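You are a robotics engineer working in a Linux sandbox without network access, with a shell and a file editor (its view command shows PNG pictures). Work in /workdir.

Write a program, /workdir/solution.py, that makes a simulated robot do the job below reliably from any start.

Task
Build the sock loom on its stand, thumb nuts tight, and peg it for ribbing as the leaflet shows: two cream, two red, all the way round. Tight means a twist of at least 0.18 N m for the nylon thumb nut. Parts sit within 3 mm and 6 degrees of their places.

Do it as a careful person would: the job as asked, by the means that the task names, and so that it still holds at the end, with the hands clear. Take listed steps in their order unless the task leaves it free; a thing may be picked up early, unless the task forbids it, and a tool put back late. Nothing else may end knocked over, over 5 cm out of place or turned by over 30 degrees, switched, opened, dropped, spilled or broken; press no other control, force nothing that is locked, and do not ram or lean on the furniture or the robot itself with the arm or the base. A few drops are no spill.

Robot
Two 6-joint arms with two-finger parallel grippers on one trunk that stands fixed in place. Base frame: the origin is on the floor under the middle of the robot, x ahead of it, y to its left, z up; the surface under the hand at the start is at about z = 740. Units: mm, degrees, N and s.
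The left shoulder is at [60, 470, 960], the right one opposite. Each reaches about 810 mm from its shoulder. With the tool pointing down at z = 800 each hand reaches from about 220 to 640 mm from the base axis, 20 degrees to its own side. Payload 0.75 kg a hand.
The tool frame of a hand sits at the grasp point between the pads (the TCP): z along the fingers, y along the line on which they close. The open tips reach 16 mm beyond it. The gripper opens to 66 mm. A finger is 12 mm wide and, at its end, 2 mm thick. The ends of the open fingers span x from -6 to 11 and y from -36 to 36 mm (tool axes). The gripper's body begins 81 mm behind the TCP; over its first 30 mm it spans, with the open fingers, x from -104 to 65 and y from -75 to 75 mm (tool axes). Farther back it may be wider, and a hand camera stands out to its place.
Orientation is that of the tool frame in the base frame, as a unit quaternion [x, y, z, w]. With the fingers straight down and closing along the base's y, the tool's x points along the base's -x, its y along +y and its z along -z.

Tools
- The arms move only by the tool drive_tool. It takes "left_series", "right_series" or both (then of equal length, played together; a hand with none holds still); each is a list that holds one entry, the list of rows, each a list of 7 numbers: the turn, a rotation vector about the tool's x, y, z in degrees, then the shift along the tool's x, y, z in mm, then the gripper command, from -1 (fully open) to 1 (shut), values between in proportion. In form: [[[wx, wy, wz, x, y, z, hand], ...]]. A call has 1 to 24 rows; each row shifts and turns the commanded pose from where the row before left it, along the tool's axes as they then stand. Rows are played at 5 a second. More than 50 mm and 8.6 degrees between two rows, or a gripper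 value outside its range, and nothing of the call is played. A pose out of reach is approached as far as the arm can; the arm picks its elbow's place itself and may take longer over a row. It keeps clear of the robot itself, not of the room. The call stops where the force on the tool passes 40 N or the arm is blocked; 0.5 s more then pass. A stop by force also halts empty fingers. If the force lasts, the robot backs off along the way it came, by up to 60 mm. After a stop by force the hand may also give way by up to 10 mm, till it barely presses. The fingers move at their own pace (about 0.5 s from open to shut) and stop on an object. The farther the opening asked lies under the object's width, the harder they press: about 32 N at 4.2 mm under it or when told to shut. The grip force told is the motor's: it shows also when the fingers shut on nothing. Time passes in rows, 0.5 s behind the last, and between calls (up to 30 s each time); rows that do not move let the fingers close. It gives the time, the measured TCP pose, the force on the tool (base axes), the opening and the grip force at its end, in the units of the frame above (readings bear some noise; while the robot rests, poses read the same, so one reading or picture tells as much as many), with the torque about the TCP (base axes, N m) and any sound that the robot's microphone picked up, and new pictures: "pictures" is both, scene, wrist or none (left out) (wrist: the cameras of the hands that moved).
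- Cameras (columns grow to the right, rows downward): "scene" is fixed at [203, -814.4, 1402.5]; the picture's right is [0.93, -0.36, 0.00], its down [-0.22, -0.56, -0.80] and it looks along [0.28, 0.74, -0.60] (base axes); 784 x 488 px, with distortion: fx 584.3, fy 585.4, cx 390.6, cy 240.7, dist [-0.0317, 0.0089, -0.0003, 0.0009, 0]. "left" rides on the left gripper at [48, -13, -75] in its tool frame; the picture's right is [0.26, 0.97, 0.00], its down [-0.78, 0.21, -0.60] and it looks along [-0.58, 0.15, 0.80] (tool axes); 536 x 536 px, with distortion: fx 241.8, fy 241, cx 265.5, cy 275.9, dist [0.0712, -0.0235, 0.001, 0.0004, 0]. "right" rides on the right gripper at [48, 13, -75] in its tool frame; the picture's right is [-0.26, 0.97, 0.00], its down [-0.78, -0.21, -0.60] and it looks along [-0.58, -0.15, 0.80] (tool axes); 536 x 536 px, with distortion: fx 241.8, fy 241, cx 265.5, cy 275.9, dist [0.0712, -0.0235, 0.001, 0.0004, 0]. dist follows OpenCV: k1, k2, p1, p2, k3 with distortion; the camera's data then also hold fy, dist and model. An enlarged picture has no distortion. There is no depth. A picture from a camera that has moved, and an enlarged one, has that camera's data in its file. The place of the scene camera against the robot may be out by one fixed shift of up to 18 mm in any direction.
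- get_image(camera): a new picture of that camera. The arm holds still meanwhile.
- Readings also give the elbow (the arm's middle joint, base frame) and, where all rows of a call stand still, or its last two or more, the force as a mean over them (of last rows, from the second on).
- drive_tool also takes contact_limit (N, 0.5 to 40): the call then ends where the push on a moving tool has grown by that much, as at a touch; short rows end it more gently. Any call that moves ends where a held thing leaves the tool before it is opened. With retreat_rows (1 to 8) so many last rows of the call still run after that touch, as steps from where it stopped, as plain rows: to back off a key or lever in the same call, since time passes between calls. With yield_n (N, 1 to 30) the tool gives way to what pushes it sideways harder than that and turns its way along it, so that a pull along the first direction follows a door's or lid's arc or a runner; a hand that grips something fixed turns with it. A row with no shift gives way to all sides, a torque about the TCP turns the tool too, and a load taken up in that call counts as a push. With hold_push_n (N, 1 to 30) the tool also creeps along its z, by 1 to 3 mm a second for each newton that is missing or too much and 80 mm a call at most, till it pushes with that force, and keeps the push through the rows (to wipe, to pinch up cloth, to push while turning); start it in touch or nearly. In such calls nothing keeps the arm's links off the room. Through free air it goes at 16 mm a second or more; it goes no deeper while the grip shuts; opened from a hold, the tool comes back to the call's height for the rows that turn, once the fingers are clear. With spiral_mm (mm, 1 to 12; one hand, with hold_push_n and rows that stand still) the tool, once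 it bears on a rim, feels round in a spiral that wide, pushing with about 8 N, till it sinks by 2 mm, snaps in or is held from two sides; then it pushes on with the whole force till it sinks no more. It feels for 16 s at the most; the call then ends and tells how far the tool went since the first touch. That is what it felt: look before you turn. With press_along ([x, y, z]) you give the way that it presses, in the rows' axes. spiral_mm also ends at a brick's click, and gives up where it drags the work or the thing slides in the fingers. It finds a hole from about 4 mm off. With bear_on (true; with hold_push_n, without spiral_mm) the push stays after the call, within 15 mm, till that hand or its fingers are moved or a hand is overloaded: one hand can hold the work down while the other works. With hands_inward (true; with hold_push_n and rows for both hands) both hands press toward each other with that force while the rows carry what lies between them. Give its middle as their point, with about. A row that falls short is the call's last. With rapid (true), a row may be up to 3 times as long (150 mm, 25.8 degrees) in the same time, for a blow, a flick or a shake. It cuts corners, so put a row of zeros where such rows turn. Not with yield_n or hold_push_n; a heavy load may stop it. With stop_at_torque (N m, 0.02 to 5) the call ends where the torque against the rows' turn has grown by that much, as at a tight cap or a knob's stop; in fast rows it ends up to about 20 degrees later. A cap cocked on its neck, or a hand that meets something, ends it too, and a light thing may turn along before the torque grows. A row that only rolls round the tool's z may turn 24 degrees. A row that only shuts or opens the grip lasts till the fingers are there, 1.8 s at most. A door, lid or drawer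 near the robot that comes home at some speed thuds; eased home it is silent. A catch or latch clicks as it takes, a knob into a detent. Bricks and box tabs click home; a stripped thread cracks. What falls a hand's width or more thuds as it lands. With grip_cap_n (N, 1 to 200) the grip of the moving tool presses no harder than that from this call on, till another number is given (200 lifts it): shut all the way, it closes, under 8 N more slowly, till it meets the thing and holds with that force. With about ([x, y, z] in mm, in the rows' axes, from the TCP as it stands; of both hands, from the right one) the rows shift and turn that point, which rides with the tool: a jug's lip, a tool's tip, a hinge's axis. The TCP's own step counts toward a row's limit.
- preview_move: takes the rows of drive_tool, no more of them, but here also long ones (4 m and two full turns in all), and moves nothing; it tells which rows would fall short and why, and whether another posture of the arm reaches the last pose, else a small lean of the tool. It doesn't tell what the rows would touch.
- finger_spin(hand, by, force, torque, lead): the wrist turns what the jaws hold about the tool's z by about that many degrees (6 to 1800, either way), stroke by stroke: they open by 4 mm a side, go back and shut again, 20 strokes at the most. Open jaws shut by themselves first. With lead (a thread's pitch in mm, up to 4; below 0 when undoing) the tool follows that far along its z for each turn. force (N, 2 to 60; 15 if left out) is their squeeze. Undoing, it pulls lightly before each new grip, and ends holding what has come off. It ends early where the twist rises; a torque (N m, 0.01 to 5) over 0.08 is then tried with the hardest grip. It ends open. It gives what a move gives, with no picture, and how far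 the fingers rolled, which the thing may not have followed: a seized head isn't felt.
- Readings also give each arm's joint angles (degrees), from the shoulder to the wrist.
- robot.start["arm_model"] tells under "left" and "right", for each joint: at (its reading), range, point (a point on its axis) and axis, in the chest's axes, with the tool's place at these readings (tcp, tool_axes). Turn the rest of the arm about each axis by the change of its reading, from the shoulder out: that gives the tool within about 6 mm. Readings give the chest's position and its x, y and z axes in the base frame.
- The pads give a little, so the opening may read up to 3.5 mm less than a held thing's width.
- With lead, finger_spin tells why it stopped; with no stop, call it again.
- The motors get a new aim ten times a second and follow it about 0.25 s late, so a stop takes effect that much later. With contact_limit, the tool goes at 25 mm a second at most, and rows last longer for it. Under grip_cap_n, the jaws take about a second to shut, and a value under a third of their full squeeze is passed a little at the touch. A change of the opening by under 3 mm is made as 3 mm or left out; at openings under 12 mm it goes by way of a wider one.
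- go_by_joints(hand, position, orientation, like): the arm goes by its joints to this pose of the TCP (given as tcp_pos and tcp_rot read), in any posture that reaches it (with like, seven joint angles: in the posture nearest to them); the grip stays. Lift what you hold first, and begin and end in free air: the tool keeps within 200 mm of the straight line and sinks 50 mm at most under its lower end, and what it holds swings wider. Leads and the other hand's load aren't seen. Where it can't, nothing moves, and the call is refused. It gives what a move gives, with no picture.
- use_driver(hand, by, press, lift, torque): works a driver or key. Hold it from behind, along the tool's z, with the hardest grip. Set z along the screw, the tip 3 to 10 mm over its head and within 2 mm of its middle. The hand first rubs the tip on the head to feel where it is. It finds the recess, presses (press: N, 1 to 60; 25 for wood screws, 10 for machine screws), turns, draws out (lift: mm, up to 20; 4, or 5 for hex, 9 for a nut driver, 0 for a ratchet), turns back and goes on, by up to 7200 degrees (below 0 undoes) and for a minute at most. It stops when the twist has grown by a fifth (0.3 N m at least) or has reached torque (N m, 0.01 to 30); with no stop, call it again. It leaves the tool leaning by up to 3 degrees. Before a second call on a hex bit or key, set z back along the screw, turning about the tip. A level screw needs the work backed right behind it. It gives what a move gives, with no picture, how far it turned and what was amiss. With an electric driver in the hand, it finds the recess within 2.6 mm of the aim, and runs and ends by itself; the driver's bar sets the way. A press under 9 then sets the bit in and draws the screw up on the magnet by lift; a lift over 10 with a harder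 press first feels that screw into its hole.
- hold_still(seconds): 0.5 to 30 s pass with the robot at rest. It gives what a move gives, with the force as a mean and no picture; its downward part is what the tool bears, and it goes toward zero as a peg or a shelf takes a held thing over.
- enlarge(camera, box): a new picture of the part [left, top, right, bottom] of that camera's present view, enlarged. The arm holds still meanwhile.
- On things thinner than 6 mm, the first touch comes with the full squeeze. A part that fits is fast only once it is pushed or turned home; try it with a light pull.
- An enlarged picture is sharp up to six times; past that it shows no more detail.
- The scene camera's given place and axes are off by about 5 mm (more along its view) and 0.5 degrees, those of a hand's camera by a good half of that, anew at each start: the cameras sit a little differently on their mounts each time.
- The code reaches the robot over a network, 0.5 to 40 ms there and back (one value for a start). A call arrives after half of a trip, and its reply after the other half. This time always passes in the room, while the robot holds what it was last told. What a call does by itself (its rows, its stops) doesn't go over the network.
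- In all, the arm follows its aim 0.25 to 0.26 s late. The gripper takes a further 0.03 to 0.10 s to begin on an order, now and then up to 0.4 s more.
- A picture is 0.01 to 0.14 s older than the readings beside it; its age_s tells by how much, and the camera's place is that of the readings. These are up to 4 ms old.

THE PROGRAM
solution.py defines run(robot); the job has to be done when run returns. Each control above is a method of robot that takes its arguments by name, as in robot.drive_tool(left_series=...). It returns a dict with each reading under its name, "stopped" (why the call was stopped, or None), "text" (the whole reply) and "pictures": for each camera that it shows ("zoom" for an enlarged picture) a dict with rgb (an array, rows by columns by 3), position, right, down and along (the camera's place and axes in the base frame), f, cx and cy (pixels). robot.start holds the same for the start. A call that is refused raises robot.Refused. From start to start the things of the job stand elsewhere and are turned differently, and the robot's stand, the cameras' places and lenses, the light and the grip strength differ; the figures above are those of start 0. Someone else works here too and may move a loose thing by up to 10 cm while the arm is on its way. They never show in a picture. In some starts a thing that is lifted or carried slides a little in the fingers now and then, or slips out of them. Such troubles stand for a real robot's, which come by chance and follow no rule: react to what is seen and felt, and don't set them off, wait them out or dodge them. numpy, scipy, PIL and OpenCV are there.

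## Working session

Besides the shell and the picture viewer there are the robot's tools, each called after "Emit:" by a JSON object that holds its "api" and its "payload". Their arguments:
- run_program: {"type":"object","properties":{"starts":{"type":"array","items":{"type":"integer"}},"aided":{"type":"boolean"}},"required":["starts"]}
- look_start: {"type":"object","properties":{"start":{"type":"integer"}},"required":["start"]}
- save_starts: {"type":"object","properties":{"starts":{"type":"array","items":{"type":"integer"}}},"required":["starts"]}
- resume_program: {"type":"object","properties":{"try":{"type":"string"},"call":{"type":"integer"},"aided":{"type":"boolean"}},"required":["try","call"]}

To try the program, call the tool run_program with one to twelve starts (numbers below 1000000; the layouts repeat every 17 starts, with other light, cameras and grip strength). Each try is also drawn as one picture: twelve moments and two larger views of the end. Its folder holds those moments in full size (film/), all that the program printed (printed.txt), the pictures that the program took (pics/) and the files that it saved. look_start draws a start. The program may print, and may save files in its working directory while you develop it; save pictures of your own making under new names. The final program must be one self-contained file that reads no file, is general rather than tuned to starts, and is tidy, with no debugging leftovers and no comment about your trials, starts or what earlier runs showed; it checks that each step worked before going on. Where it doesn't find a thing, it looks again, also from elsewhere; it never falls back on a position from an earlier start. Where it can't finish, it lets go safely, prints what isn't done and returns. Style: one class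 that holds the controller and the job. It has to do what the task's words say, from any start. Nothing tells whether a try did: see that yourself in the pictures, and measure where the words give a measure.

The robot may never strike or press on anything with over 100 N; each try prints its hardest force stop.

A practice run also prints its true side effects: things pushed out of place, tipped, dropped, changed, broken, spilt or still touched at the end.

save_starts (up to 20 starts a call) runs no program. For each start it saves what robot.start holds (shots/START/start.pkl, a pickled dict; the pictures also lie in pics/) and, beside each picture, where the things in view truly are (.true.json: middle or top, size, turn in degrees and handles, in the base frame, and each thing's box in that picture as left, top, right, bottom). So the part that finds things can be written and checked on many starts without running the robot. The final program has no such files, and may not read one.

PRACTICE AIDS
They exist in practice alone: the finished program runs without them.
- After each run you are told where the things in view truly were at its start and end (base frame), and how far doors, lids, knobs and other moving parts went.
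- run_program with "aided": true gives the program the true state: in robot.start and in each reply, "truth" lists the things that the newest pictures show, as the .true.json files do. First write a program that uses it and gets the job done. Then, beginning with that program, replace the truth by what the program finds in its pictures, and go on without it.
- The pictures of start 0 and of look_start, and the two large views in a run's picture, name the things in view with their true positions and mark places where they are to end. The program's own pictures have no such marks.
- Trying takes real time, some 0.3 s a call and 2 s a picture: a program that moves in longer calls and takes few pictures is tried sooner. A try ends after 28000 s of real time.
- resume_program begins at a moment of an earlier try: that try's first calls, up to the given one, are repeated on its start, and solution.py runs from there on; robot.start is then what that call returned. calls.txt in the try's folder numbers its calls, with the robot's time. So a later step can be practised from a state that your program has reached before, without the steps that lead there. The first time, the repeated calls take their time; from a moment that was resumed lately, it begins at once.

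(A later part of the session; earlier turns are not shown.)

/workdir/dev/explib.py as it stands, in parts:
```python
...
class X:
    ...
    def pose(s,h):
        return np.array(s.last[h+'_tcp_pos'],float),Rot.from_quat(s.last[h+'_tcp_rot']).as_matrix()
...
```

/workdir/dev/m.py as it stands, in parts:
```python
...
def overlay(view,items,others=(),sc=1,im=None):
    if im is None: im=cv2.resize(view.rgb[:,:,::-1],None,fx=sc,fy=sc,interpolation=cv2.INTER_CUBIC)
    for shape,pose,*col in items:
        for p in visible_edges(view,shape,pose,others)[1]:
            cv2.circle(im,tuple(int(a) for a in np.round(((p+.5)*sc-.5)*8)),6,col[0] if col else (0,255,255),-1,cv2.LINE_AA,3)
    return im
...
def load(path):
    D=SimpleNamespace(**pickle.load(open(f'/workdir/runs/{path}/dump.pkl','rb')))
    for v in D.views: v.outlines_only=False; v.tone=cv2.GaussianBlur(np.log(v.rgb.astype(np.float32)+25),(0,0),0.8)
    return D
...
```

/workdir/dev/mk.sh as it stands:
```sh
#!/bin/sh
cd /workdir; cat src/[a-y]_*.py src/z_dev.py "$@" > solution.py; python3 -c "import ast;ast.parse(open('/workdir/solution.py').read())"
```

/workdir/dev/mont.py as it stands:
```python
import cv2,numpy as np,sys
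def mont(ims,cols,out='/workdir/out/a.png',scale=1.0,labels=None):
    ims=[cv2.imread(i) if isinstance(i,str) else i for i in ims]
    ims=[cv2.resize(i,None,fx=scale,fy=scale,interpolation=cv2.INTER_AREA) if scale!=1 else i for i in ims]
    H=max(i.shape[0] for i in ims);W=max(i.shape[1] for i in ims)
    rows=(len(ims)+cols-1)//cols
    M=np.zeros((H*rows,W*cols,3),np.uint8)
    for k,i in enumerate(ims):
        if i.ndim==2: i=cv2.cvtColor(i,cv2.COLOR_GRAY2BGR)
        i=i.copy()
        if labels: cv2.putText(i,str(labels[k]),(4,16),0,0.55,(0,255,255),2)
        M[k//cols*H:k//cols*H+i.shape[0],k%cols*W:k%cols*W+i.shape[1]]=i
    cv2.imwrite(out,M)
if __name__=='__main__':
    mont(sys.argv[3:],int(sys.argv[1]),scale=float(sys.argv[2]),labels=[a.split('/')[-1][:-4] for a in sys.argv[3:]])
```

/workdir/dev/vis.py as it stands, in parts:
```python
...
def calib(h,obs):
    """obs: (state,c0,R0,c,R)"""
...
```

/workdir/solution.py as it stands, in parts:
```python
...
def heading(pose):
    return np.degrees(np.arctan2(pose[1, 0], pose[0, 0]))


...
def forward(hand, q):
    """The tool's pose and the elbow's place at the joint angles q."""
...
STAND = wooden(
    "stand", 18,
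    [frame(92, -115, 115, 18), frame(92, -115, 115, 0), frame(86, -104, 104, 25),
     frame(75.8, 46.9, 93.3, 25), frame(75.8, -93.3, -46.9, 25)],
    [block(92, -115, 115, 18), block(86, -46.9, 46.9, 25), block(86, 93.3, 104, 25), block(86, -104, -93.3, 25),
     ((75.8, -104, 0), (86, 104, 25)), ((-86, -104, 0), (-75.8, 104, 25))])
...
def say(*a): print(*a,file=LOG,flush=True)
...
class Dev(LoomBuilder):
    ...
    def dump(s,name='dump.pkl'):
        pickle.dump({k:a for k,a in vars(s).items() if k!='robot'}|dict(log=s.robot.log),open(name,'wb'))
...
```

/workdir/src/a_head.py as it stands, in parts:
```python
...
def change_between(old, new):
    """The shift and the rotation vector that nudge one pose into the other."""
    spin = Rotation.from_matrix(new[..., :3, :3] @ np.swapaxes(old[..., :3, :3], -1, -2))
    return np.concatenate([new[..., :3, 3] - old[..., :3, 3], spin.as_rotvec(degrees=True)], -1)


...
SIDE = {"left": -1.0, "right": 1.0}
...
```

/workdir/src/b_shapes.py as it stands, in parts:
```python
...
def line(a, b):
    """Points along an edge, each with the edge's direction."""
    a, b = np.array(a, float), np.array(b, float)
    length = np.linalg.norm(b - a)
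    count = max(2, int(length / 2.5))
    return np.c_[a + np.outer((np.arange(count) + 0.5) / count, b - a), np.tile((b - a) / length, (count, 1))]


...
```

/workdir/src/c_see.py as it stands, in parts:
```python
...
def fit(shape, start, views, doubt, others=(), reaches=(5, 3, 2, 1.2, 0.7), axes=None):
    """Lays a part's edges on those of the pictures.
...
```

Emit:
{"api": "run_program", "payload": {"starts": [0,1,2,3,4,5,7,8,9,10,11,16], "aided": true}}

```text
start 0: the program ran to its end; ended at 94 s after 86 calls; force stops 0; side effects: none; picture: runs/009_start0/film.png
truly, at the start (base frame, mm): loom cross bar middle [337.0, 250.0, 768.0], turned 179.0 degrees; loom cross bar middle [539.0, 195.0, 768.0], turned -26.0 degrees; loom rail middle [565.0, -305.0, 759.0], turned -90.0 degrees; loom rail middle [625.0, -305.0, 759.0], turned -90.0 degrees; knit peg middle [419.0, -282.0, 775.0], turned -128.0 degrees; knit peg middle [524.0, -344.0, 775.0], turned 154.0 degrees; purl peg middle [674.0, -375.0, 775.0], turned 180.0 degrees; purl peg middle [459.0, -442.0, 775.0], turned 81.0 degrees; knit peg middle [520.0, -191.0, 775.0], turned -63.0 degrees; knit peg middle [520.0, -452.0, 775.0], turned 54.0 degrees; purl peg middle [525.0, -397.0, 775.0], turned -128.0 degrees; purl peg middle [564.0, -448.0, 775.0], turned 131.0 degrees; knit peg middle [529.0, -268.0, 775.0], turned -111.0 degrees; knit peg middle [660.0, -176.0, 775.0], turned 178.0 degrees; purl peg middle [520.0, -305.0, 775.0], turned -61.0 degrees; purl peg middle [673.0, -211.0, 775.0], turned 171.0 degrees
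truly, at the end (base frame, mm): loom cross bar middle [337.0, 250.0, 768.0], turned 179.0 degrees; loom cross bar middle [539.0, 195.0, 768.0], turned -26.0 degrees; loom rail middle [565.0, -305.0, 759.0], turned -90.0 degrees; loom rail middle [625.0, -305.0, 759.0], turned -90.0 degrees; knit peg middle [419.0, -282.0, 775.0], turned -128.0 degrees; knit peg middle [524.0, -344.0, 775.0], turned 154.0 degrees; purl peg middle [674.0, -375.0, 775.0], turned 180.0 degrees; purl peg middle [459.0, -442.0, 775.0], turned 81.0 degrees; knit peg middle [520.0, -191.0, 775.0], turned -63.0 degrees; knit peg middle [520.0, -452.0, 775.0], turned 54.0 degrees; purl peg middle [525.0, -397.0, 775.0], turned -128.0 degrees; purl peg middle [564.0, -448.0, 775.0], turned 131.0 degrees; knit peg middle [529.0, -268.0, 775.0], turned -111.0 degrees; knit peg middle [660.0, -176.0, 775.0], turned 178.0 degrees; purl peg middle [520.0, -305.0, 775.0], turned -61.0 degrees; purl peg middle [673.0, -211.0, 775.0], turned 171.0 degrees

start 1: the program ran to its end; ended at 93 s after 86 calls; force stops 0; side effects: none; picture: runs/009_start1/film.png
truly, at the start (base frame, mm): loom cross bar middle [450.0, 260.0, 768.0], turned -90.0 degrees; loom cross bar middle [367.0, 360.0, 768.0], turned 90.0 degrees; loom rail middle [515.0, -205.0, 759.0], turned -90.0 degrees; loom rail middle [575.0, -205.0, 759.0], turned -90.0 degrees; knit peg middle [396.0, -115.0, 781.0], turned -90.0 degrees; knit peg middle [366.0, -294.0, 775.0], turned 161.0 degrees; purl peg middle [610.0, -251.0, 775.0], turned 56.0 degrees; purl peg middle [442.0, -349.0, 775.0], turned -35.0 degrees; knit peg middle [386.0, -390.0, 766.0], turned 79.0 degrees; knit peg middle [619.0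, -292.0, 775.0], turned -121.0 degrees; purl peg middle [510.0, -349.0, 775.0], turned -57.0 degrees; purl peg middle [382.0, -338.0, 775.0], turned -123.0 degrees; knit peg middle [465.0, -181.0, 775.0], turned 76.0 degrees; knit peg middle [463.0, -231.0, 775.0], turned -19.0 degrees; purl peg middle [467.0, -136.0, 775.0], turned 148.0 degrees; purl peg middle [367.0, -252.0, 775.0], turned -90.0 degrees
truly, at the end (base frame, mm): loom cross bar middle [450.0, 260.0, 768.0], turned -90.0 degrees; loom cross bar middle [367.0, 360.0, 768.0], turned 90.0 degrees; loom rail middle [515.0, -205.0, 759.0], turned -90.0 degrees; loom rail middle [575.0, -205.0, 759.0], turned -90.0 degrees; knit peg middle [396.0, -115.0, 781.0], turned -90.0 degrees; knit peg middle [366.0, -294.0, 775.0], turned 161.0 degrees; purl peg middle [610.0, -251.0, 775.0], turned 56.0 degrees; purl peg middle [442.0, -349.0, 775.0], turned -35.0 degrees; knit peg middle [386.0, -390.0, 766.0], turned 79.0 degrees; knit peg middle [619.0, -292.0, 775.0], turned -121.0 degrees; purl peg middle [510.0, -349.0, 775.0], turned -57.0 degrees; purl peg middle [382.0, -338.0, 775.0], turned -123.0 degrees; knit peg middle [465.0, -181.0, 775.0], turned 76.0 degrees; knit peg middle [463.0, -231.0, 775.0], turned -19.0 degrees; purl peg middle [467.0, -136.0, 775.0], turned 148.0 degrees; purl peg middle [367.0, -252.0, 775.0], turned -90.0 degrees

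start 2: the program ran to its end; ended at 97 s after 86 calls; force stops 0; side effects: none; picture: runs/009_start2/film.png
truly, at the start (base frame, mm): loom cross bar middle [427.0, 216.0, 768.0], turned -83.0 degrees; loom cross bar middle [500.0, 295.0, 768.0], turned -90.0 degrees; loom rail middle [565.0, -255.0, 759.0], turned -90.0 degrees; loom rail middle [542.0, -425.0, 759.0], turned -5.0 degrees; knit peg middle [610.0, -162.0, 775.0], turned 84.0 degrees; knit peg middle [616.0, -267.0, 775.0], turned 67.0 degrees; purl peg middle [519.0, -161.0, 775.0], turned -171.0 degrees; purl peg middle [516.0, -201.0, 775.0], turned 65.0 degrees; knit peg middle [645.0, -297.0, 775.0], turned -15.0 degrees; knit peg middle [685.0, -252.0, 766.0], turned 35.0 degrees; purl peg middle [492.0, -134.0, 775.0], turned -87.0 degrees; purl peg middle [526.0, -238.0, 775.0], turned -159.0 degrees; knit peg middle [622.0, -345.0, 775.0], turned 18.0 degrees; knit peg middle [636.0, -208.0, 775.0], turned -113.0 degrees; purl peg middle [641.0, -152.0, 775.0], turned -36.0 degrees; purl peg middle [447.0, -135.0, 775.0], turned -151.0 degrees
truly, at the end (base frame, mm): loom cross bar middle [427.0, 216.0, 768.0], turned -83.0 degrees; loom cross bar middle [500.0, 295.0, 768.0], turned -90.0 degrees; loom rail middle [565.0, -255.0, 759.0], turned -90.0 degrees; loom rail middle [542.0, -425.0, 759.0], turned -5.0 degrees; knit peg middle [610.0, -162.0, 775.0], turned 84.0 degrees; knit peg middle [616.0, -267.0, 775.0], turned 67.0 degrees; purl peg middle [519.0, -161.0, 775.0], turned -171.0 degrees; purl peg middle [516.0, -201.0, 775.0], turned 65.0 degrees; knit peg middle [645.0, -297.0, 775.0], turned -15.0 degrees; knit peg middle [685.0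, -252.0, 766.0], turned 35.0 degrees; purl peg middle [492.0, -134.0, 775.0], turned -87.0 degrees; knit peg middle [622.0, -345.0, 775.0], turned 18.0 degrees; knit peg middle [636.0, -208.0, 775.0], turned -113.0 degrees; purl peg middle [641.0, -152.0, 775.0], turned -36.0 degrees; purl peg middle [447.0, -135.0, 775.0], turned -151.0 degrees; nylon thumb nut middle [388.0, 373.0, 757.0], turned 17.0 degrees

start 3: the program ran to its end; ended at 93 s after 86 calls; force stops 0; side effects: none; picture: runs/009_start3/film.png
truly, at the start (base frame, mm): loom cross bar middle [345.0, 227.0, 768.0], turned -130.0 degrees; loom cross bar middle [595.0, 258.0, 768.0], turned -178.0 degrees; loom rail middle [491.0, -257.0, 759.0], turned 88.0 degrees; loom rail middle [575.0, -255.0, 759.0], turned -90.0 degrees; knit peg middle [472.0, -417.0, 775.0], turned 164.0 degrees; knit peg middle [528.0, -273.0, 775.0], turned 1.0 degrees; purl peg middle [390.0, -438.0, 766.0], turned 152.0 degrees; purl peg middle [524.0, -400.0, 775.0], turned -163.0 degrees; knit peg middle [529.0, -367.0, 775.0], turned -110.0 degrees; knit peg middle [382.0, -136.0, 775.0], turned 101.0 degrees; purl peg middle [434.0, -345.0, 781.0], turned -77.0 degrees; purl peg middle [634.0, -251.0, 766.0], turned -94.0 degrees; knit peg middle [368.0, -213.0, 775.0], turned -69.0 degrees; knit peg middle [635.0, -296.0, 766.0], turned -36.0 degrees; purl peg middle [367.0, -330.0, 775.0], turned -29.0 degrees; purl peg middle [608.0, -147.0, 775.0], turned 125.0 degrees
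truly, at the end (base frame, mm): loom cross bar middle [345.0, 227.0, 768.0], turned -130.0 degrees; loom cross bar middle [595.0, 258.0, 768.0], turned -178.0 degrees; loom rail middle [491.0, -257.0, 759.0], turned 88.0 degrees; loom rail middle [575.0, -255.0, 759.0], turned -90.0 degrees; knit peg middle [472.0, -417.0, 775.0], turned 164.0 degrees; knit peg middle [528.0, -273.0, 775.0], turned 1.0 degrees; purl peg middle [390.0, -438.0, 766.0], turned 152.0 degrees; purl peg middle [524.0, -400.0, 775.0], turned -163.0 degrees; knit peg middle [529.0, -367.0, 775.0], turned -110.0 degrees; knit peg middle [382.0, -136.0, 775.0], turned 101.0 degrees; purl peg middle [434.0, -345.0, 781.0], turned -77.0 degrees; purl peg middle [634.0, -251.0, 766.0], turned -94.0 degrees; knit peg middle [368.0, -213.0, 775.0], turned -69.0 degrees; knit peg middle [635.0, -296.0, 766.0], turned -36.0 degrees; purl peg middle [367.0, -330.0, 775.0], turned -29.0 degrees; purl peg middle [608.0, -147.0, 775.0], turned 125.0 degrees

start 4: the program ran to its end; ended at 94 s after 86 calls; force stops 0; side effects: none; picture: runs/009_start4/film.png
truly, at the start (base frame, mm): loom cross bar middle [550.0, 236.0, 768.0], turned 84.0 degrees; loom cross bar middle [370.0, 243.0, 768.0], turned -86.0 degrees; loom rail middle [515.0, -205.0, 759.0], turned -90.0 degrees; loom rail middle [575.0, -205.0, 759.0], turned -90.0 degrees; knit peg middle [355.0, -73.0, 755.0], turned -136.0 degrees; knit peg middle [475.0, -182.0, 775.0], turned -13.0 degrees; purl peg middle [484.0, -349.0, 775.0], turned -12.0 degrees; purl peg middle [368.0, -138.0, 775.0], turned 32.0 degrees; knit peg middle [609.0, -120.0, 775.0], turned 124.0 degrees; knit peg middle [478.0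, -258.0, 775.0], turned 170.0 degrees; purl peg middle [435.0, -341.0, 775.0], turned -123.0 degrees; purl peg middle [411.0, -378.0, 775.0], turned -165.0 degrees; knit peg middle [618.0, -228.0, 775.0], turned -99.0 degrees; knit peg middle [376.0, -359.0, 775.0], turned 55.0 degrees; purl peg middle [466.0, -132.0, 775.0], turned -49.0 degrees; purl peg middle [480.0, -313.0, 775.0], turned -125.0 degrees
truly, at the end (base frame, mm): loom cross bar middle [550.0, 236.0, 768.0], turned 84.0 degrees; loom cross bar middle [370.0, 243.0, 768.0], turned -86.0 degrees; loom rail middle [515.0, -205.0, 759.0], turned -90.0 degrees; loom rail middle [575.0, -205.0, 759.0], turned -90.0 degrees; knit peg middle [355.0, -73.0, 755.0], turned -136.0 degrees; knit peg middle [475.0, -182.0, 775.0], turned -13.0 degrees; purl peg middle [484.0, -349.0, 775.0], turned -12.0 degrees; purl peg middle [368.0, -138.0, 775.0], turned 32.0 degrees; knit peg middle [609.0, -120.0, 775.0], turned 124.0 degrees; knit peg middle [478.0, -258.0, 775.0], turned 170.0 degrees; purl peg middle [435.0, -341.0, 775.0], turned -123.0 degrees; purl peg middle [411.0, -378.0, 775.0], turned -165.0 degrees; knit peg middle [618.0, -228.0, 775.0], turned -99.0 degrees; knit peg middle [376.0, -359.0, 775.0], turned 55.0 degrees; purl peg middle [466.0, -132.0, 775.0], turned -49.0 degrees; purl peg middle [480.0, -313.0, 775.0], turned -125.0 degrees

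start 5: the program ran to its end; ended at 92 s after 86 calls; force stops 0; side effects: none; picture: runs/009_start5/film.png
truly, at the start (base frame, mm): loom cross bar middle [453.0, 195.0, 768.0], turned -102.0 degrees; loom cross bar middle [571.0, 333.0, 768.0], turned -57.0 degrees; loom rail middle [515.0, -255.0, 759.0], turned -90.0 degrees; loom rail middle [575.0, -255.0, 759.0], turned -90.0 degrees; knit peg middle [657.0, -284.0, 746.0], turned 90.0 degrees; knit peg middle [369.0, -146.0, 775.0], turned -176.0 degrees; purl peg middle [611.0, -227.0, 775.0], turned 53.0 degrees; purl peg middle [614.0, -321.0, 775.0], turned 117.0 degrees; knit peg middle [367.0, -189.0, 775.0], turned -71.0 degrees; knit peg middle [475.0, -329.0, 775.0], turned -48.0 degrees; purl peg middle [472.0, -173.0, 775.0], turned -62.0 degrees; purl peg middle [424.0, -403.0, 775.0], turned 99.0 degrees; knit peg middle [421.0, -444.0, 766.0], turned 75.0 degrees; knit peg middle [441.0, -132.0, 775.0], turned -15.0 degrees; purl peg middle [407.0, -129.0, 775.0], turned 169.0 degrees; purl peg middle [366.0, -273.0, 775.0], turned 65.0 degrees
truly, at the end (base frame, mm): loom cross bar middle [453.0, 195.0, 768.0], turned -102.0 degrees; loom cross bar middle [571.0, 333.0, 768.0], turned -57.0 degrees; loom rail middle [515.0, -255.0, 759.0], turned -90.0 degrees; loom rail middle [575.0, -255.0, 759.0], turned -90.0 degrees; knit peg middle [657.0, -284.0, 746.0], turned 90.0 degrees; knit peg middle [369.0, -146.0, 775.0], turned -176.0 degrees; purl peg middle [611.0, -227.0, 775.0], turned 53.0 degrees; purl peg middle [614.0, -321.0, 775.0], turned 117.0 degrees; knit peg middle [367.0, -189.0, 775.0], turned -71.0 degrees; knit peg middle [475.0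, -329.0, 775.0], turned -48.0 degrees; purl peg middle [424.0, -403.0, 775.0], turned 99.0 degrees; knit peg middle [421.0, -444.0, 766.0], turned 75.0 degrees; knit peg middle [441.0, -132.0, 775.0], turned -15.0 degrees; purl peg middle [407.0, -129.0, 775.0], turned 169.0 degrees; purl peg middle [366.0, -273.0, 775.0], turned 65.0 degrees; nylon thumb nut middle [375.0, 375.0, 757.0], turned -90.0 degrees

start 7: the program ran to its end; ended at 96 s after 86 calls; force stops 0; side effects: none; picture: runs/009_start7/film.png
truly, at the start (base frame, mm): loom cross bar middle [313.0, 362.0, 768.0], turned -2.0 degrees; loom cross bar middle [481.0, 363.0, 768.0], turned -81.0 degrees; loom rail middle [523.0, -193.0, 759.0], turned 92.0 degrees; loom rail middle [575.0, -205.0, 759.0], turned -90.0 degrees; knit peg middle [524.0, -341.0, 775.0], turned 62.0 degrees; knit peg middle [366.0, -197.0, 775.0], turned 164.0 degrees; purl peg middle [441.0, -326.0, 775.0], turned -122.0 degrees; purl peg middle [423.0, -368.0, 775.0], turned -56.0 degrees; knit peg middle [396.0, -295.0, 781.0], turned -90.0 degrees; knit peg middle [481.0, -336.0, 775.0], turned 18.0 degrees; purl peg middle [612.0, -166.0, 775.0], turned -68.0 degrees; purl peg middle [484.0, -137.0, 775.0], turned 92.0 degrees; knit peg middle [485.0, -372.0, 775.0], turned -145.0 degrees; knit peg middle [473.0, -285.0, 775.0], turned 130.0 degrees; purl peg middle [480.0, -77.0, 775.0], turned -109.0 degrees; purl peg middle [481.0, -240.0, 775.0], turned -25.0 degrees
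truly, at the end (base frame, mm): loom cross bar middle [313.0, 362.0, 768.0], turned -2.0 degrees; loom cross bar middle [481.0, 363.0, 768.0], turned -81.0 degrees; loom rail middle [523.0, -193.0, 759.0], turned 92.0 degrees; loom rail middle [575.0, -205.0, 759.0], turned -90.0 degrees; knit peg middle [524.0, -341.0, 775.0], turned 62.0 degrees; knit peg middle [366.0, -197.0, 775.0], turned 164.0 degrees; purl peg middle [441.0, -326.0, 775.0], turned -122.0 degrees; purl peg middle [423.0, -368.0, 775.0], turned -56.0 degrees; knit peg middle [396.0, -295.0, 781.0], turned -90.0 degrees; knit peg middle [481.0, -336.0, 775.0], turned 18.0 degrees; knit peg middle [485.0, -372.0, 775.0], turned -145.0 degrees; purl peg middle [480.0, -77.0, 775.0], turned -109.0 degrees; nylon thumb nut middle [366.0, 452.0, 757.0], turned 12.0 degrees; nylon thumb nut middle [561.0, 471.0, 757.0], turned 147.0 degrees; nylon thumb nut middle [610.0, 449.0, 757.0], turned 126.0 degrees; nylon thumb nut middle [423.0, 463.0, 757.0], turned -180.0 degrees

start 8: the program ran to its end; ended at 93 s after 86 calls; force stops 0; side effects: none; picture: runs/009_start8/film.png
truly, at the start (base frame, mm): loom cross bar middle [411.0, 287.0, 768.0], turned -96.0 degrees; loom cross bar middle [450.0, 395.0, 768.0], turned -90.0 degrees; loom rail middle [515.0, -155.0, 759.0], turned -90.0 degrees; loom rail middle [575.0, -155.0, 759.0], turned -90.0 degrees; knit peg middle [612.0, -205.0, 775.0], turned -91.0 degrees; knit peg middle [612.0, -146.0, 775.0], turned -27.0 degrees; purl peg middle [471.0, -120.0, 775.0], turned 106.0 degrees; purl peg middle [371.0, -166.0, 775.0], turned 91.0 degrees; knit peg middle [340.0, -213.0, 755.0], turned 83.0 degrees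; knit peg middle [476.0, -213.0, 775.0], turned -25.0 degrees; purl peg middle [456.0, -321.0, 775.0], turned -172.0 degrees; purl peg middle [396.0, -137.0, 781.0], turned -178.0 degrees; knit peg middle [407.0, -27.0, 775.0], turned 101.0 degrees; knit peg middle [381.0, -356.0, 746.0], turned 168.0 degrees; purl peg middle [477.0, -283.0, 775.0], turned -46.0 degrees; purl peg middle [420.0, -286.0, 775.0], turned 157.0 degrees
truly, at the end (base frame, mm): loom cross bar middle [411.0, 287.0, 768.0], turned -96.0 degrees; loom cross bar middle [450.0, 395.0, 768.0], turned -90.0 degrees; loom rail middle [515.0, -155.0, 759.0], turned -90.0 degrees; loom rail middle [575.0, -155.0, 759.0], turned -90.0 degrees; purl peg middle [471.0, -120.0, 775.0], turned 106.0 degrees; purl peg middle [371.0, -166.0, 775.0], turned 91.0 degrees; knit peg middle [340.0, -213.0, 755.0], turned 83.0 degrees; knit peg middle [476.0, -213.0, 775.0], turned -25.0 degrees; purl peg middle [456.0, -321.0, 775.0], turned -172.0 degrees; purl peg middle [396.0, -137.0, 781.0], turned -178.0 degrees; knit peg middle [407.0, -27.0, 775.0], turned 101.0 degrees; knit peg middle [381.0, -356.0, 746.0], turned 168.0 degrees; purl peg middle [477.0, -283.0, 775.0], turned -46.0 degrees; purl peg middle [420.0, -286.0, 775.0], turned 157.0 degrees; nylon thumb nut middle [344.0, 464.0, 757.0], turned 64.0 degrees; nylon thumb nut middle [572.0, 461.0, 757.0], turned 12.0 degrees

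start 9: the program ran to its end; ended at 92 s after 86 calls; force stops 0; side effects: none; picture: runs/009_start9/film.png
truly, at the start (base frame, mm): loom cross bar middle [542.0, 58.0, 768.0], turned 4.0 degrees; loom cross bar middle [359.0, 260.0, 768.0], turned 82.0 degrees; loom rail middle [457.0, -373.0, 759.0], turned -94.0 degrees; loom rail middle [525.0, -305.0, 759.0], turned -90.0 degrees; knit peg middle [491.0, -195.0, 775.0], turned -30.0 degrees; knit peg middle [316.0, -352.0, 775.0], turned 69.0 degrees; purl peg middle [492.0, -227.0, 775.0], turned -81.0 degrees; purl peg middle [384.0, -359.0, 781.0], turned -90.0 degrees; knit peg middle [407.0, -465.0, 775.0], turned 101.0 degrees; knit peg middle [383.0, -183.0, 775.0], turned -177.0 degrees; purl peg middle [452.0, -214.0, 775.0], turned -89.0 degrees; purl peg middle [323.0, -471.0, 775.0], turned 152.0 degrees; knit peg middle [356.0, -442.0, 775.0], turned 133.0 degrees; knit peg middle [574.0, -362.0, 775.0], turned -80.0 degrees; purl peg middle [416.0, -224.0, 775.0], turned -74.0 degrees; purl peg middle [364.0, -493.0, 766.0], turned -148.0 degrees
truly, at the end (base frame, mm): loom cross bar middle [542.0, 58.0, 768.0], turned 4.0 degrees; loom cross bar middle [359.0, 260.0, 768.0], turned 82.0 degrees; loom rail middle [457.0, -373.0, 759.0], turned -94.0 degrees; loom rail middle [525.0, -305.0, 759.0], turned -90.0 degrees; knit peg middle [491.0, -195.0, 775.0], turned -30.0 degrees; knit peg middle [316.0, -352.0, 775.0], turned 69.0 degrees; purl peg middle [492.0, -227.0, 775.0], turned -81.0 degrees; purl peg middle [384.0, -359.0, 781.0], turned -90.0 degrees; knit peg middle [407.0, -465.0, 775.0], turned 101.0 degrees; knit peg middle [383.0, -183.0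, 775.0], turned -177.0 degrees; purl peg middle [452.0, -214.0, 775.0], turned -89.0 degrees; purl peg middle [323.0, -471.0, 775.0], turned 152.0 degrees; knit peg middle [356.0, -442.0, 775.0], turned 133.0 degrees; knit peg middle [574.0, -362.0, 775.0], turned -80.0 degrees; purl peg middle [416.0, -224.0, 775.0], turned -74.0 degrees; purl peg middle [364.0, -493.0, 766.0], turned -148.0 degrees

start 10: the program ran to its end; ended at 94 s after 86 calls; force stops 0; side effects: none; picture: runs/009_start10/film.png
truly, at the start (base frame, mm): loom cross bar middle [450.0, 210.0, 768.0], turned -90.0 degrees; loom cross bar middle [336.0, 290.0, 768.0], turned -97.0 degrees; loom rail middle [515.0, -255.0, 759.0], turned -90.0 degrees; loom rail middle [622.0, -317.0, 759.0], turned -120.0 degrees; knit peg middle [617.0, -127.0, 775.0], turned 92.0 degrees; knit peg middle [475.0, -423.0, 775.0], turned -16.0 degrees; purl peg middle [407.0, -386.0, 775.0], turned -161.0 degrees; purl peg middle [459.0, -149.0, 775.0], turned -81.0 degrees; knit peg middle [380.0, -441.0, 766.0], turned -17.0 degrees; knit peg middle [551.0, -187.0, 775.0], turned -58.0 degrees; purl peg middle [435.0, -201.0, 781.0], turned -179.0 degrees; purl peg middle [479.0, -185.0, 775.0], turned 96.0 degrees; knit peg middle [477.0, -353.0, 775.0], turned -64.0 degrees; knit peg middle [465.0, -241.0, 775.0], turned 167.0 degrees; purl peg middle [561.0, -149.0, 775.0], turned -135.0 degrees; purl peg middle [587.0, -183.0, 775.0], turned 53.0 degrees
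truly, at the end (base frame, mm): loom cross bar middle [450.0, 210.0, 768.0], turned -90.0 degrees; loom cross bar middle [336.0, 290.0, 768.0], turned -97.0 degrees; loom rail middle [515.0, -255.0, 759.0], turned -90.0 degrees; loom rail middle [622.0, -317.0, 759.0], turned -120.0 degrees; knit peg middle [475.0, -423.0, 775.0], turned -16.0 degrees; purl peg middle [407.0, -386.0, 775.0], turned -161.0 degrees; purl peg middle [459.0, -149.0, 775.0], turned -81.0 degrees; knit peg middle [380.0, -441.0, 766.0], turned -17.0 degrees; knit peg middle [477.0, -353.0, 775.0], turned -64.0 degrees; purl peg middle [561.0, -149.0, 775.0], turned -135.0 degrees; nylon thumb nut middle [497.0, 419.0, 757.0], turned 127.0 degrees; nylon thumb nut middle [641.0, 386.0, 752.0], turned -87.0 degrees; nylon thumb nut middle [554.0, 445.0, 757.0], turned -93.0 degrees; nylon thumb nut middle [508.0, 364.0, 757.0], turned -24.0 degrees; peg holder middle [415.0, -255.0, 759.0], turned -90.0 degrees

start 11: the program ran to its end; ended at 91 s after 86 calls; force stops 0; side effects: none; picture: runs/009_start11/film.png
truly, at the start (base frame, mm): loom cross bar middle [566.0, 208.0, 768.0], turned -168.0 degrees; loom cross bar middle [430.0, 237.0, 768.0], turned -83.0 degrees; loom rail middle [515.0, -305.0, 759.0], turned -90.0 degrees; loom rail middle [586.0, -199.0, 759.0], turned -107.0 degrees; knit peg middle [344.0, -343.0, 755.0], turned -91.0 degrees; knit peg middle [368.0, -391.0, 775.0], turned 95.0 degrees; purl peg middle [371.0, -469.0, 775.0], turned 47.0 degrees; purl peg middle [342.0, -262.0, 755.0], turned 98.0 degrees; knit peg middle [365.0, -435.0, 775.0], turned -109.0 degrees; knit peg middle [476.0, -217.0, 775.0], turned -68.0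 degrees; purl peg middle [593.0, -378.0, 775.0], turned -103.0 degrees; purl peg middle [601.0, -333.0, 775.0], turned 76.0 degrees; knit peg middle [462.0, -311.0, 775.0], turned -118.0 degrees; knit peg middle [438.0, -456.0, 775.0], turned 145.0 degrees; purl peg middle [402.0, -177.0, 775.0], turned -107.0 degrees; purl peg middle [472.0, -401.0, 775.0], turned -105.0 degrees
truly, at the end (base frame, mm): loom cross bar middle [566.0, 208.0, 768.0], turned -168.0 degrees; loom cross bar middle [430.0, 237.0, 768.0], turned -83.0 degrees; loom rail middle [515.0, -305.0, 759.0], turned -90.0 degrees; loom rail middle [586.0, -199.0, 759.0], turned -107.0 degrees; knit peg middle [344.0, -343.0, 755.0], turned -91.0 degrees; knit peg middle [368.0, -391.0, 775.0], turned 95.0 degrees; purl peg middle [371.0, -469.0, 775.0], turned 47.0 degrees; purl peg middle [342.0, -262.0, 755.0], turned 98.0 degrees; knit peg middle [365.0, -435.0, 775.0], turned -109.0 degrees; knit peg middle [476.0, -217.0, 775.0], turned -68.0 degrees; purl peg middle [593.0, -378.0, 775.0], turned -103.0 degrees; purl peg middle [601.0, -333.0, 775.0], turned 76.0 degrees; knit peg middle [462.0, -311.0, 775.0], turned -118.0 degrees; knit peg middle [438.0, -456.0, 775.0], turned 145.0 degrees; purl peg middle [402.0, -177.0, 775.0], turned -107.0 degrees; purl peg middle [472.0, -401.0, 775.0], turned -105.0 degrees

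start 16: the program ran to its end; ended at 94 s after 86 calls; force stops 0; side effects: none; picture: runs/009_start16/film.png
truly, at the start (base frame, mm): loom cross bar middle [463.0, 80.0, 768.0], turned 95.0 degrees; loom cross bar middle [340.0, 177.0, 768.0], turned 76.0 degrees; loom rail middle [465.0, -355.0, 759.0], turned -90.0 degrees; loom rail middle [522.0, -244.0, 759.0], turned 81.0 degrees; knit peg middle [555.0, -427.0, 775.0], turned 11.0 degrees; knit peg middle [320.0, -293.0, 775.0], turned 81.0 degrees; purl peg middle [428.0, -337.0, 775.0], turned -24.0 degrees; purl peg middle [331.0, -492.0, 775.0], turned 167.0 degrees; knit peg middle [414.0, -301.0, 775.0], turned 34.0 degrees; knit peg middle [363.0, -523.0, 775.0], turned 122.0 degrees; purl peg middle [435.0, -557.0, 746.0], turned 10.0 degrees; purl peg middle [419.0, -243.0, 775.0], turned 80.0 degrees; knit peg middle [428.0, -380.0, 775.0], turned 74.0 degrees; knit peg middle [378.0, -491.0, 775.0], turned -175.0 degrees; purl peg middle [445.0, -490.0, 775.0], turned -1.0 degrees; purl peg middle [420.0, -442.0, 775.0], turned -107.0 degrees
truly, at the end (base frame, mm): loom cross bar middle [463.0, 80.0, 768.0], turned 95.0 degrees; loom cross bar middle [340.0, 177.0, 768.0], turned 76.0 degrees; loom rail middle [465.0, -355.0, 759.0], turned -90.0 degrees; loom rail middle [522.0, -244.0, 759.0], turned 81.0 degrees; knit peg middle [555.0, -427.0, 775.0], turned 11.0 degrees; knit peg middle [320.0, -293.0, 775.0], turned 81.0 degrees; purl peg middle [428.0, -337.0, 775.0], turned -24.0 degrees; purl peg middle [331.0, -492.0, 775.0], turned 167.0 degrees; knit peg middle [414.0, -301.0, 775.0], turned 34.0 degrees; knit peg middle [363.0, -523.0,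 775.0], turned 122.0 degrees; purl peg middle [435.0, -557.0, 746.0], turned 10.0 degrees; purl peg middle [419.0, -243.0, 775.0], turned 80.0 degrees; knit peg middle [428.0, -380.0, 775.0], turned 74.0 degrees; knit peg middle [378.0, -491.0, 775.0], turned -175.0 degrees; purl peg middle [445.0, -490.0, 775.0], turned -1.0 degrees; purl peg middle [420.0, -442.0, 775.0], turned -107.0 degrees
```

```bash
cd /workdir
cat > dev/b8.py <<'E'
exec(open('/workdir/dev/m.py').read())
for s in (0,1,2,3,4,5,7,8,9,10,11,16):
    D=load(f'009_start{s}')
    print(s,len(D.residual),np.sqrt((D.residual**2).mean(0)),abs(D.residual).max(0),D.stand.pose[:3,3],round(heading(D.stand.pose),2))
    print('    ',D.calib[:12],D.calib[12:24])
D=load('009_start3'); print(D.residual)
ims=[]
for v in D.views[:D.nsurvey]:
    T=forward(v.hand,v.motors+D.offset[v.hand])[0]; v.camera=T@D.mount[v.hand]; ims.append(overlay(v,[(STAND,D.stand.pose)]))
mont(ims[:8],4,scale=.9)
E
python3 dev/b8.py
```

```text
0 14 [0.74 0.71 0.49 0.46 0.19 0.34] [2.46 2.03 1.04 1.58 0.48 1.22] [484.28 -23.75 748.84] 1.05
     [-1.03  0.67 -0.89  0.35  3.59 -2.93  1.37 -0.64 -0.2   0.28  0.37  0.02] [ 2.28  0.56 -0.78 -3.46 -1.27  6.18 -2.84 -0.2  -2.24 -0.2  -0.13  0.02]
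1 14 [0.41 0.28 0.3  0.13 0.2  0.11] [0.99 0.49 0.72 0.32 0.51 0.28] [438.41  71.38 748.81] 0.81
     [-1.04 -0.09  0.02  2.15  0.01 -0.3  -1.49  2.19  4.36  0.08 -0.12 -0.02] [ 0.58  0.1   0.02 -1.05 -1.64  3.74 -2.61 -2.02 -0.92 -0.16 -0.45  0.04]
2 13 [0.74 0.28 0.31 0.12 0.19 0.06] [2.22 0.45 0.57 0.32 0.35 0.1 ] [496.31  21.71 748.87] -0.0
     [-0.24  0.54 -0.93  0.04 -1.65  2.53  0.76 -0.05 -2.01 -0.36 -0.07 -0.02] [ 1.    0.52 -0.73 -2.02 -3.39 -0.51  2.65  0.74 -2.47 -0.25  0.28 -0.01]
3 14 [0.31 0.26 0.36 0.12 0.24 0.05] [0.68 0.62 0.82 0.31 0.54 0.1 ] [433.77  19.73 748.92] 0.51
     [-0.94 -0.07 -0.47  2.58  1.62 -2.39 -1.37  1.08  3.67  0.17 -0.16  0.  ] [ 0.53  0.05  0.08 -1.35  0.01 -4.69  1.24 -0.75 -1.96 -0.14 -0.49 -0.01]
4 14 [0.43 0.27 0.44 0.16 0.28 0.09] [0.71 0.5  0.96 0.41 0.68 0.17] [438.02  67.93 748.63] -0.25
     [ 0.43  0.57 -0.91 -0.34 -0.29 -0.58 -2.08  0.26  1.62 -0.03 -0.02  0.01] [-0.95  0.08  0.22  1.29  0.26  1.09 -3.51  2.87 -3.05 -0.16  0.29 -0.04]
5 14 [0.45 0.3  0.26 0.11 0.24 0.07] [0.74 0.7  0.49 0.26 0.55 0.18] [435.79  20.39 748.64] -0.12
     [ 0.98  0.58 -0.55 -2.58  0.04 -0.52 -1.31  3.6  -0.65 -0.12  0.04 -0.03] [ 0.56  0.26 -0.31 -1.34 -0.23 -2.3  -0.08 -1.28 -3.87 -0.08  0.07  0.  ]
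7 14 [0.33 0.6  0.32 0.16 0.19 0.12] [0.64 1.15 0.8  0.4  0.38 0.23] [431.03  71.75 748.21] 0.24
     [-0.13 -0.02  0.15 -0.05  1.56 -1.24 -1.1  -0.18 -4.27 -0.05 -0.04  0.01] [-0.27  0.02 -0.06  1.57  0.91  1.35  1.83 -0.89 -4.36 -0.22 -0.46  0.03]
8 13 [0.76 0.57 0.38 0.14 0.27 0.13] [2.25 1.35 0.76 0.3  0.72 0.33] [430.38 120.95 748.39] 0.44
     [-0.81  0.14 -0.19  1.44  2.46  0.63 -3.26 -0.88  1.49 -0.11 -0.18  0.02] [ 1.29  0.23 -0.36 -2.61  0.37  2.44  3.62 -1.65 -2.45 -0.16 -0.16  0.05]
9 14 [0.32 0.34 0.27 0.11 0.2  0.08] [0.56 1.   0.55 0.21 0.53 0.23] [386.13 -25.13 748.15] 0.78
     [-0.28  0.1  -0.21 -1.05  1.74 -3.22 -0.2  -1.98 -1.85 -0.12  0.16  0.05] [-0.11  0.24 -0.25  1.76 -1.15  3.89  2.11  2.08 -5.43 -0.37  0.09  0.  ]
10 14 [0.35 0.43 0.46 0.11 0.18 0.15] [0.79 0.83 1.26 0.25 0.43 0.25] [434.42  17.23 748.62] -0.07
     [-1.03  0.15 -0.33  3.48  0.8  -0.31 -3.32  0.7   2.6  -0.16 -0.42  0.  ] [-0.08  0.44 -0.49 -0.76  1.56  1.56  0.1  -2.5  -1.9  -0.11  0.14  0.04]
11 14 [0.36 0.25 0.33 0.12 0.16 0.1 ] [0.86 0.48 0.75 0.29 0.32 0.2 ] [430.92 -27.23 749.05] -0.18
     [ 0.59  0.03  0.09 -1.97  1.32  0.87 -1.07  1.99  0.49 -0.21  0.05 -0.03] [-1.05  0.06 -0.26  3.41  1.35 -2.66  1.25 -2.95  0.54 -0.1  -0.15  0.02]
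16 14 [0.45 0.32 0.32 0.09 0.22 0.06] [0.76 0.68 0.73 0.15 0.54 0.17] [389.68 -77.93 748.56] 0.16
     [ 0.36  0.34 -0.23 -1.87 -0.46  0.59  4.35 -1.6  -1.82 -0.36 -0.33  0.01] [ 0.92  0.89 -1.01 -1.77 -0.98  0.48 -1.11 -1.16 -5.3  -0.35  0.03  0.02]
[[-0.36 -0.54 -0.12  0.07 -0.02 -0.1 ]
 [-0.11 -0.04  0.25  0.31 -0.08  0.09]
 [-0.09 -0.26 -0.6  -0.01 -0.36  0.02]
 [ 0.68  0.62 -0.31 -0.02 -0.03 -0.  ]
 [-0.02  0.07  0.36  0.08 -0.02 -0.03]
 [-0.1   0.03  0.02  0.15 -0.54  0.1 ]
 [ 0.11 -0.08  0.31  0.12  0.06  0.02]
 [ 0.18  0.1  -0.32 -0.05  0.04 -0.03]
 [-0.11  0.15 -0.19  0.09 -0.14 -0.01]
 [ 0.32  0.2  -0.09  0.06  0.12  0.07]
 [-0.23 -0.04 -0.08 -0.08 -0.18 -0.04]
 [ 0.53  0.15 -0.26 -0.01  0.53 -0.02]
 [-0.45 -0.02  0.82 -0.16 -0.06 -0.  ]
 [-0.18 -0.34  0.33 -0.01 -0.15 -0.07]]
```

View /workdir/out/a.png

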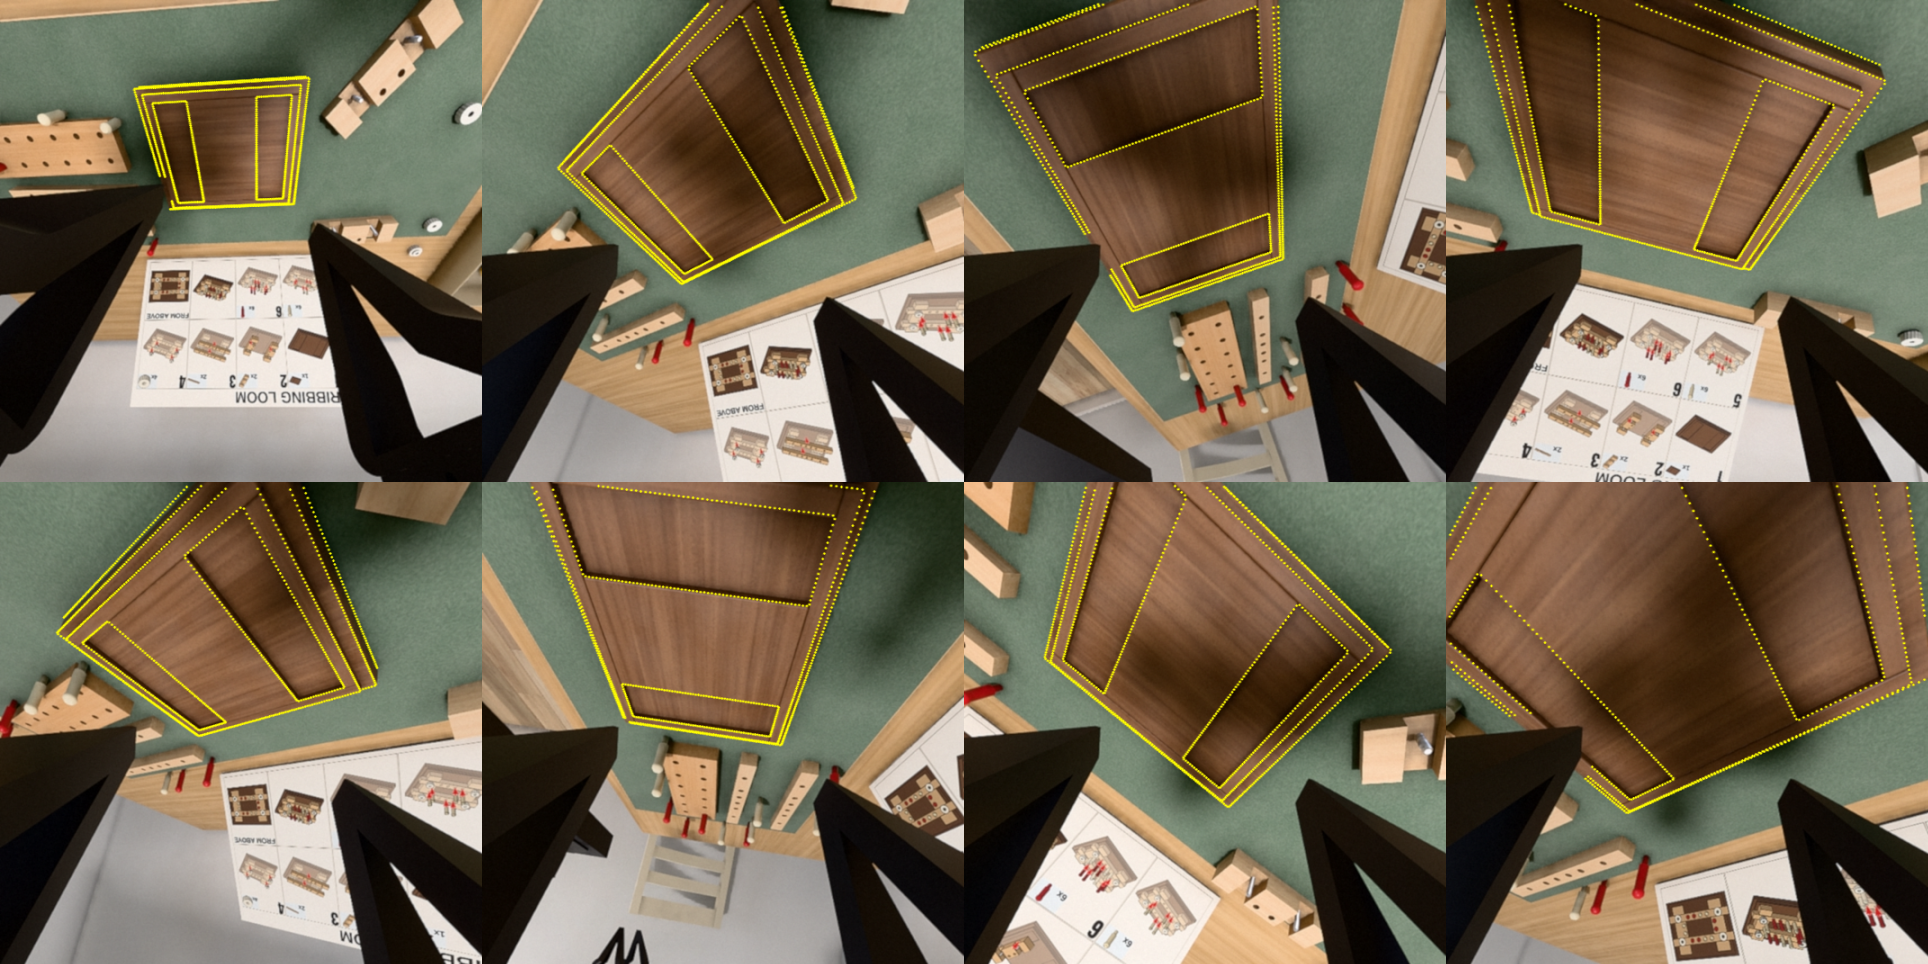

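```bash
cd /workdir; cat > dev/b9.py <<'E'
exec(open('/workdir/dev/m.py').read())
def fingers(width):
    one=np.vstack([line((9.2,2.7,12.7),(13.2,11.5,-7.3)),line((7.8,-.13,14.7),(.1,-.13,14.7)),line((-1.6,0,12.7),(-11.85,2.9,-15.3))])+[0,width/2,0,0,0,0]
    return SimpleNamespace(edges=np.vstack([one,one*[1,-1,1,1,-1,1]]),boxes=np.array([[(0,0,90),(1,1,91)]],float),profile=None)
ims=[]
for s in (0,1,2,3,4,5,7,8,9,10,11,16):
    D=load(f'009_start{s}')
    for h in SIDE:
        V=[v for v in D.views[:D.nsurvey] if v.hand==h][1:]; R=[]
        for v in V: v.camera=D.mount[h]; v.free=np.ones_like(v.free)
        for v in V[:3]: R.append(fit(fingers(66.1),np.eye(4),[v],[3,3,3,.01,.01,.01],reaches=(5,3,2,1,.5,.5)).pose[:3,3])
        f=fit(fingers(66.1),np.eye(4),V,[3,3,3,.01,.01,.01],reaches=(5,3,2,1,.5,.5))
        g=fit(fingers(66.1),np.eye(4),V,[3,3,3,3,3,3],reaches=(5,3,2,1,.5,.5))
        print(s,h,f.pose[:3,3],round(f.share,2),np.std(R,0),change_between(np.eye(4),g.pose))
        ims.append(overlay(V[0],[(fingers(66.1),f.pose)]))
mont(ims[:4],4,scale=.9)
E
python3 dev/b9.py
```

```text
0 left [-0.81  0.39 -2.28] 0.97 [0.03 0.02 0.18] [-0.8   0.41 -2.24  0.41  0.08  0.07]
0 right [-0.41 -0.12 -1.19] 1.0 [0.02 0.03 0.06] [-0.39 -0.17 -1.24 -0.22  0.01 -0.1 ]
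1 left [ 0.11 -0.07 -1.55] 0.82 [0.   0.01 0.02] [ 0.08  0.1  -1.95  0.19 -0.1   0.44]
1 right [-0.97 -0.36 -1.31] 1.0 [0.01 0.02 0.01] [-0.95 -0.4  -1.36 -0.22  0.09 -0.08]
2 left [-0.52  0.7  -1.03] 0.79 [0.02 0.01 0.06] [-0.5   0.64 -0.62  0.27  0.03 -0.22]
2 right [ 0.04  0.12 -1.57] 0.99 [0.04 0.04 0.06] [ 0.05  0.05 -1.66 -0.1  -0.09 -0.16]
3 left [-0.13  0.56 -0.6 ] 0.99 [0.01 0.02 0.06] [-0.1   0.63 -0.61  0.38 -0.02  0.17]
3 right [-0.26 -0.68 -0.79] 0.99 [0.02 0.02 0.06] [-0.23 -0.75 -0.87 -0.28  0.03 -0.15]
4 left [-0.33 -0.26  0.  ] 0.99 [0.01 0.01 0.05] [-0.33 -0.16 -0.28  0.05 -0.01  0.28]
4 right [-0.65 -0.01 -1.11] 0.76 [0.02 0.04 0.03] [-0.67 -0.17 -1.92 -0.05  0.07 -0.53]
5 left [-0.34 -0.22 -0.96] 1.0 [0.01 0.   0.07] [-0.33 -0.14 -1.04  0.06  0.08  0.2 ]
5 right [-0.71 -0.2  -1.01] 0.99 [0.03 0.03 0.06] [-0.68 -0.27 -1.07 -0.16  0.08 -0.14]
7 left [-0.26  0.48 -1.34] 0.98 [0.03 0.02 0.09] [-0.29  0.45 -1.25  0.25  0.14 -0.12]
7 right [-0.63 -1.11 -1.9 ] 1.0 [0.01 0.02 0.03] [-0.57 -1.23 -2.01 -0.42  0.09 -0.24]
8 left [-0.42  0.09 -1.43] 1.0 [0.01 0.02 0.06] [-0.42  0.14 -1.51  0.06 -0.05  0.12]
8 right [-0.46 -0.68 -1.92] 0.93 [0.05 0.04 0.13] [-0.47 -0.69 -1.79 -0.3  -0.04 -0.04]
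9 left [-0.13 -0.11  0.74] 0.89 [0.03 0.01 0.1 ] [-0.12  0.04  0.34  0.21  0.05  0.42]
9 right [-0.5  -0.22 -0.79] 1.0 [0.02 0.02 0.05] [-0.49 -0.25 -0.83 -0.13 -0.02 -0.06]
10 left [-0.32  0.46 -0.82] 1.0 [0.01 0.02 0.07] [-0.29  0.46 -0.88  0.3   0.02 -0.01]
10 right [-0.61 -0.39 -2.7 ] 0.98 [0.02 0.03 0.07] [-0.58 -0.46 -2.74 -0.27  0.17 -0.13]
11 left [-0.01  0.77 -0.85] 0.99 [0.01 0.01 0.04] [ 0.03  0.88 -0.96  0.36 -0.01  0.21]
11 right [ 0.23 -0.48 -1.62] 0.94 [0.04 0.04 0.07] [ 0.22 -0.63 -1.88 -0.26 -0.11 -0.41]
16 left [-0.37 -0.04 -0.7 ] 0.99 [0.02 0.02 0.12] [-0.34  0.04 -0.8   0.2  -0.06  0.21]
16 right [ 0.02 -0.02 -1.26] 1.0 [0.02 0.03 0.04] [ 0.02 -0.12 -1.37 -0.09 -0.07 -0.24]
```

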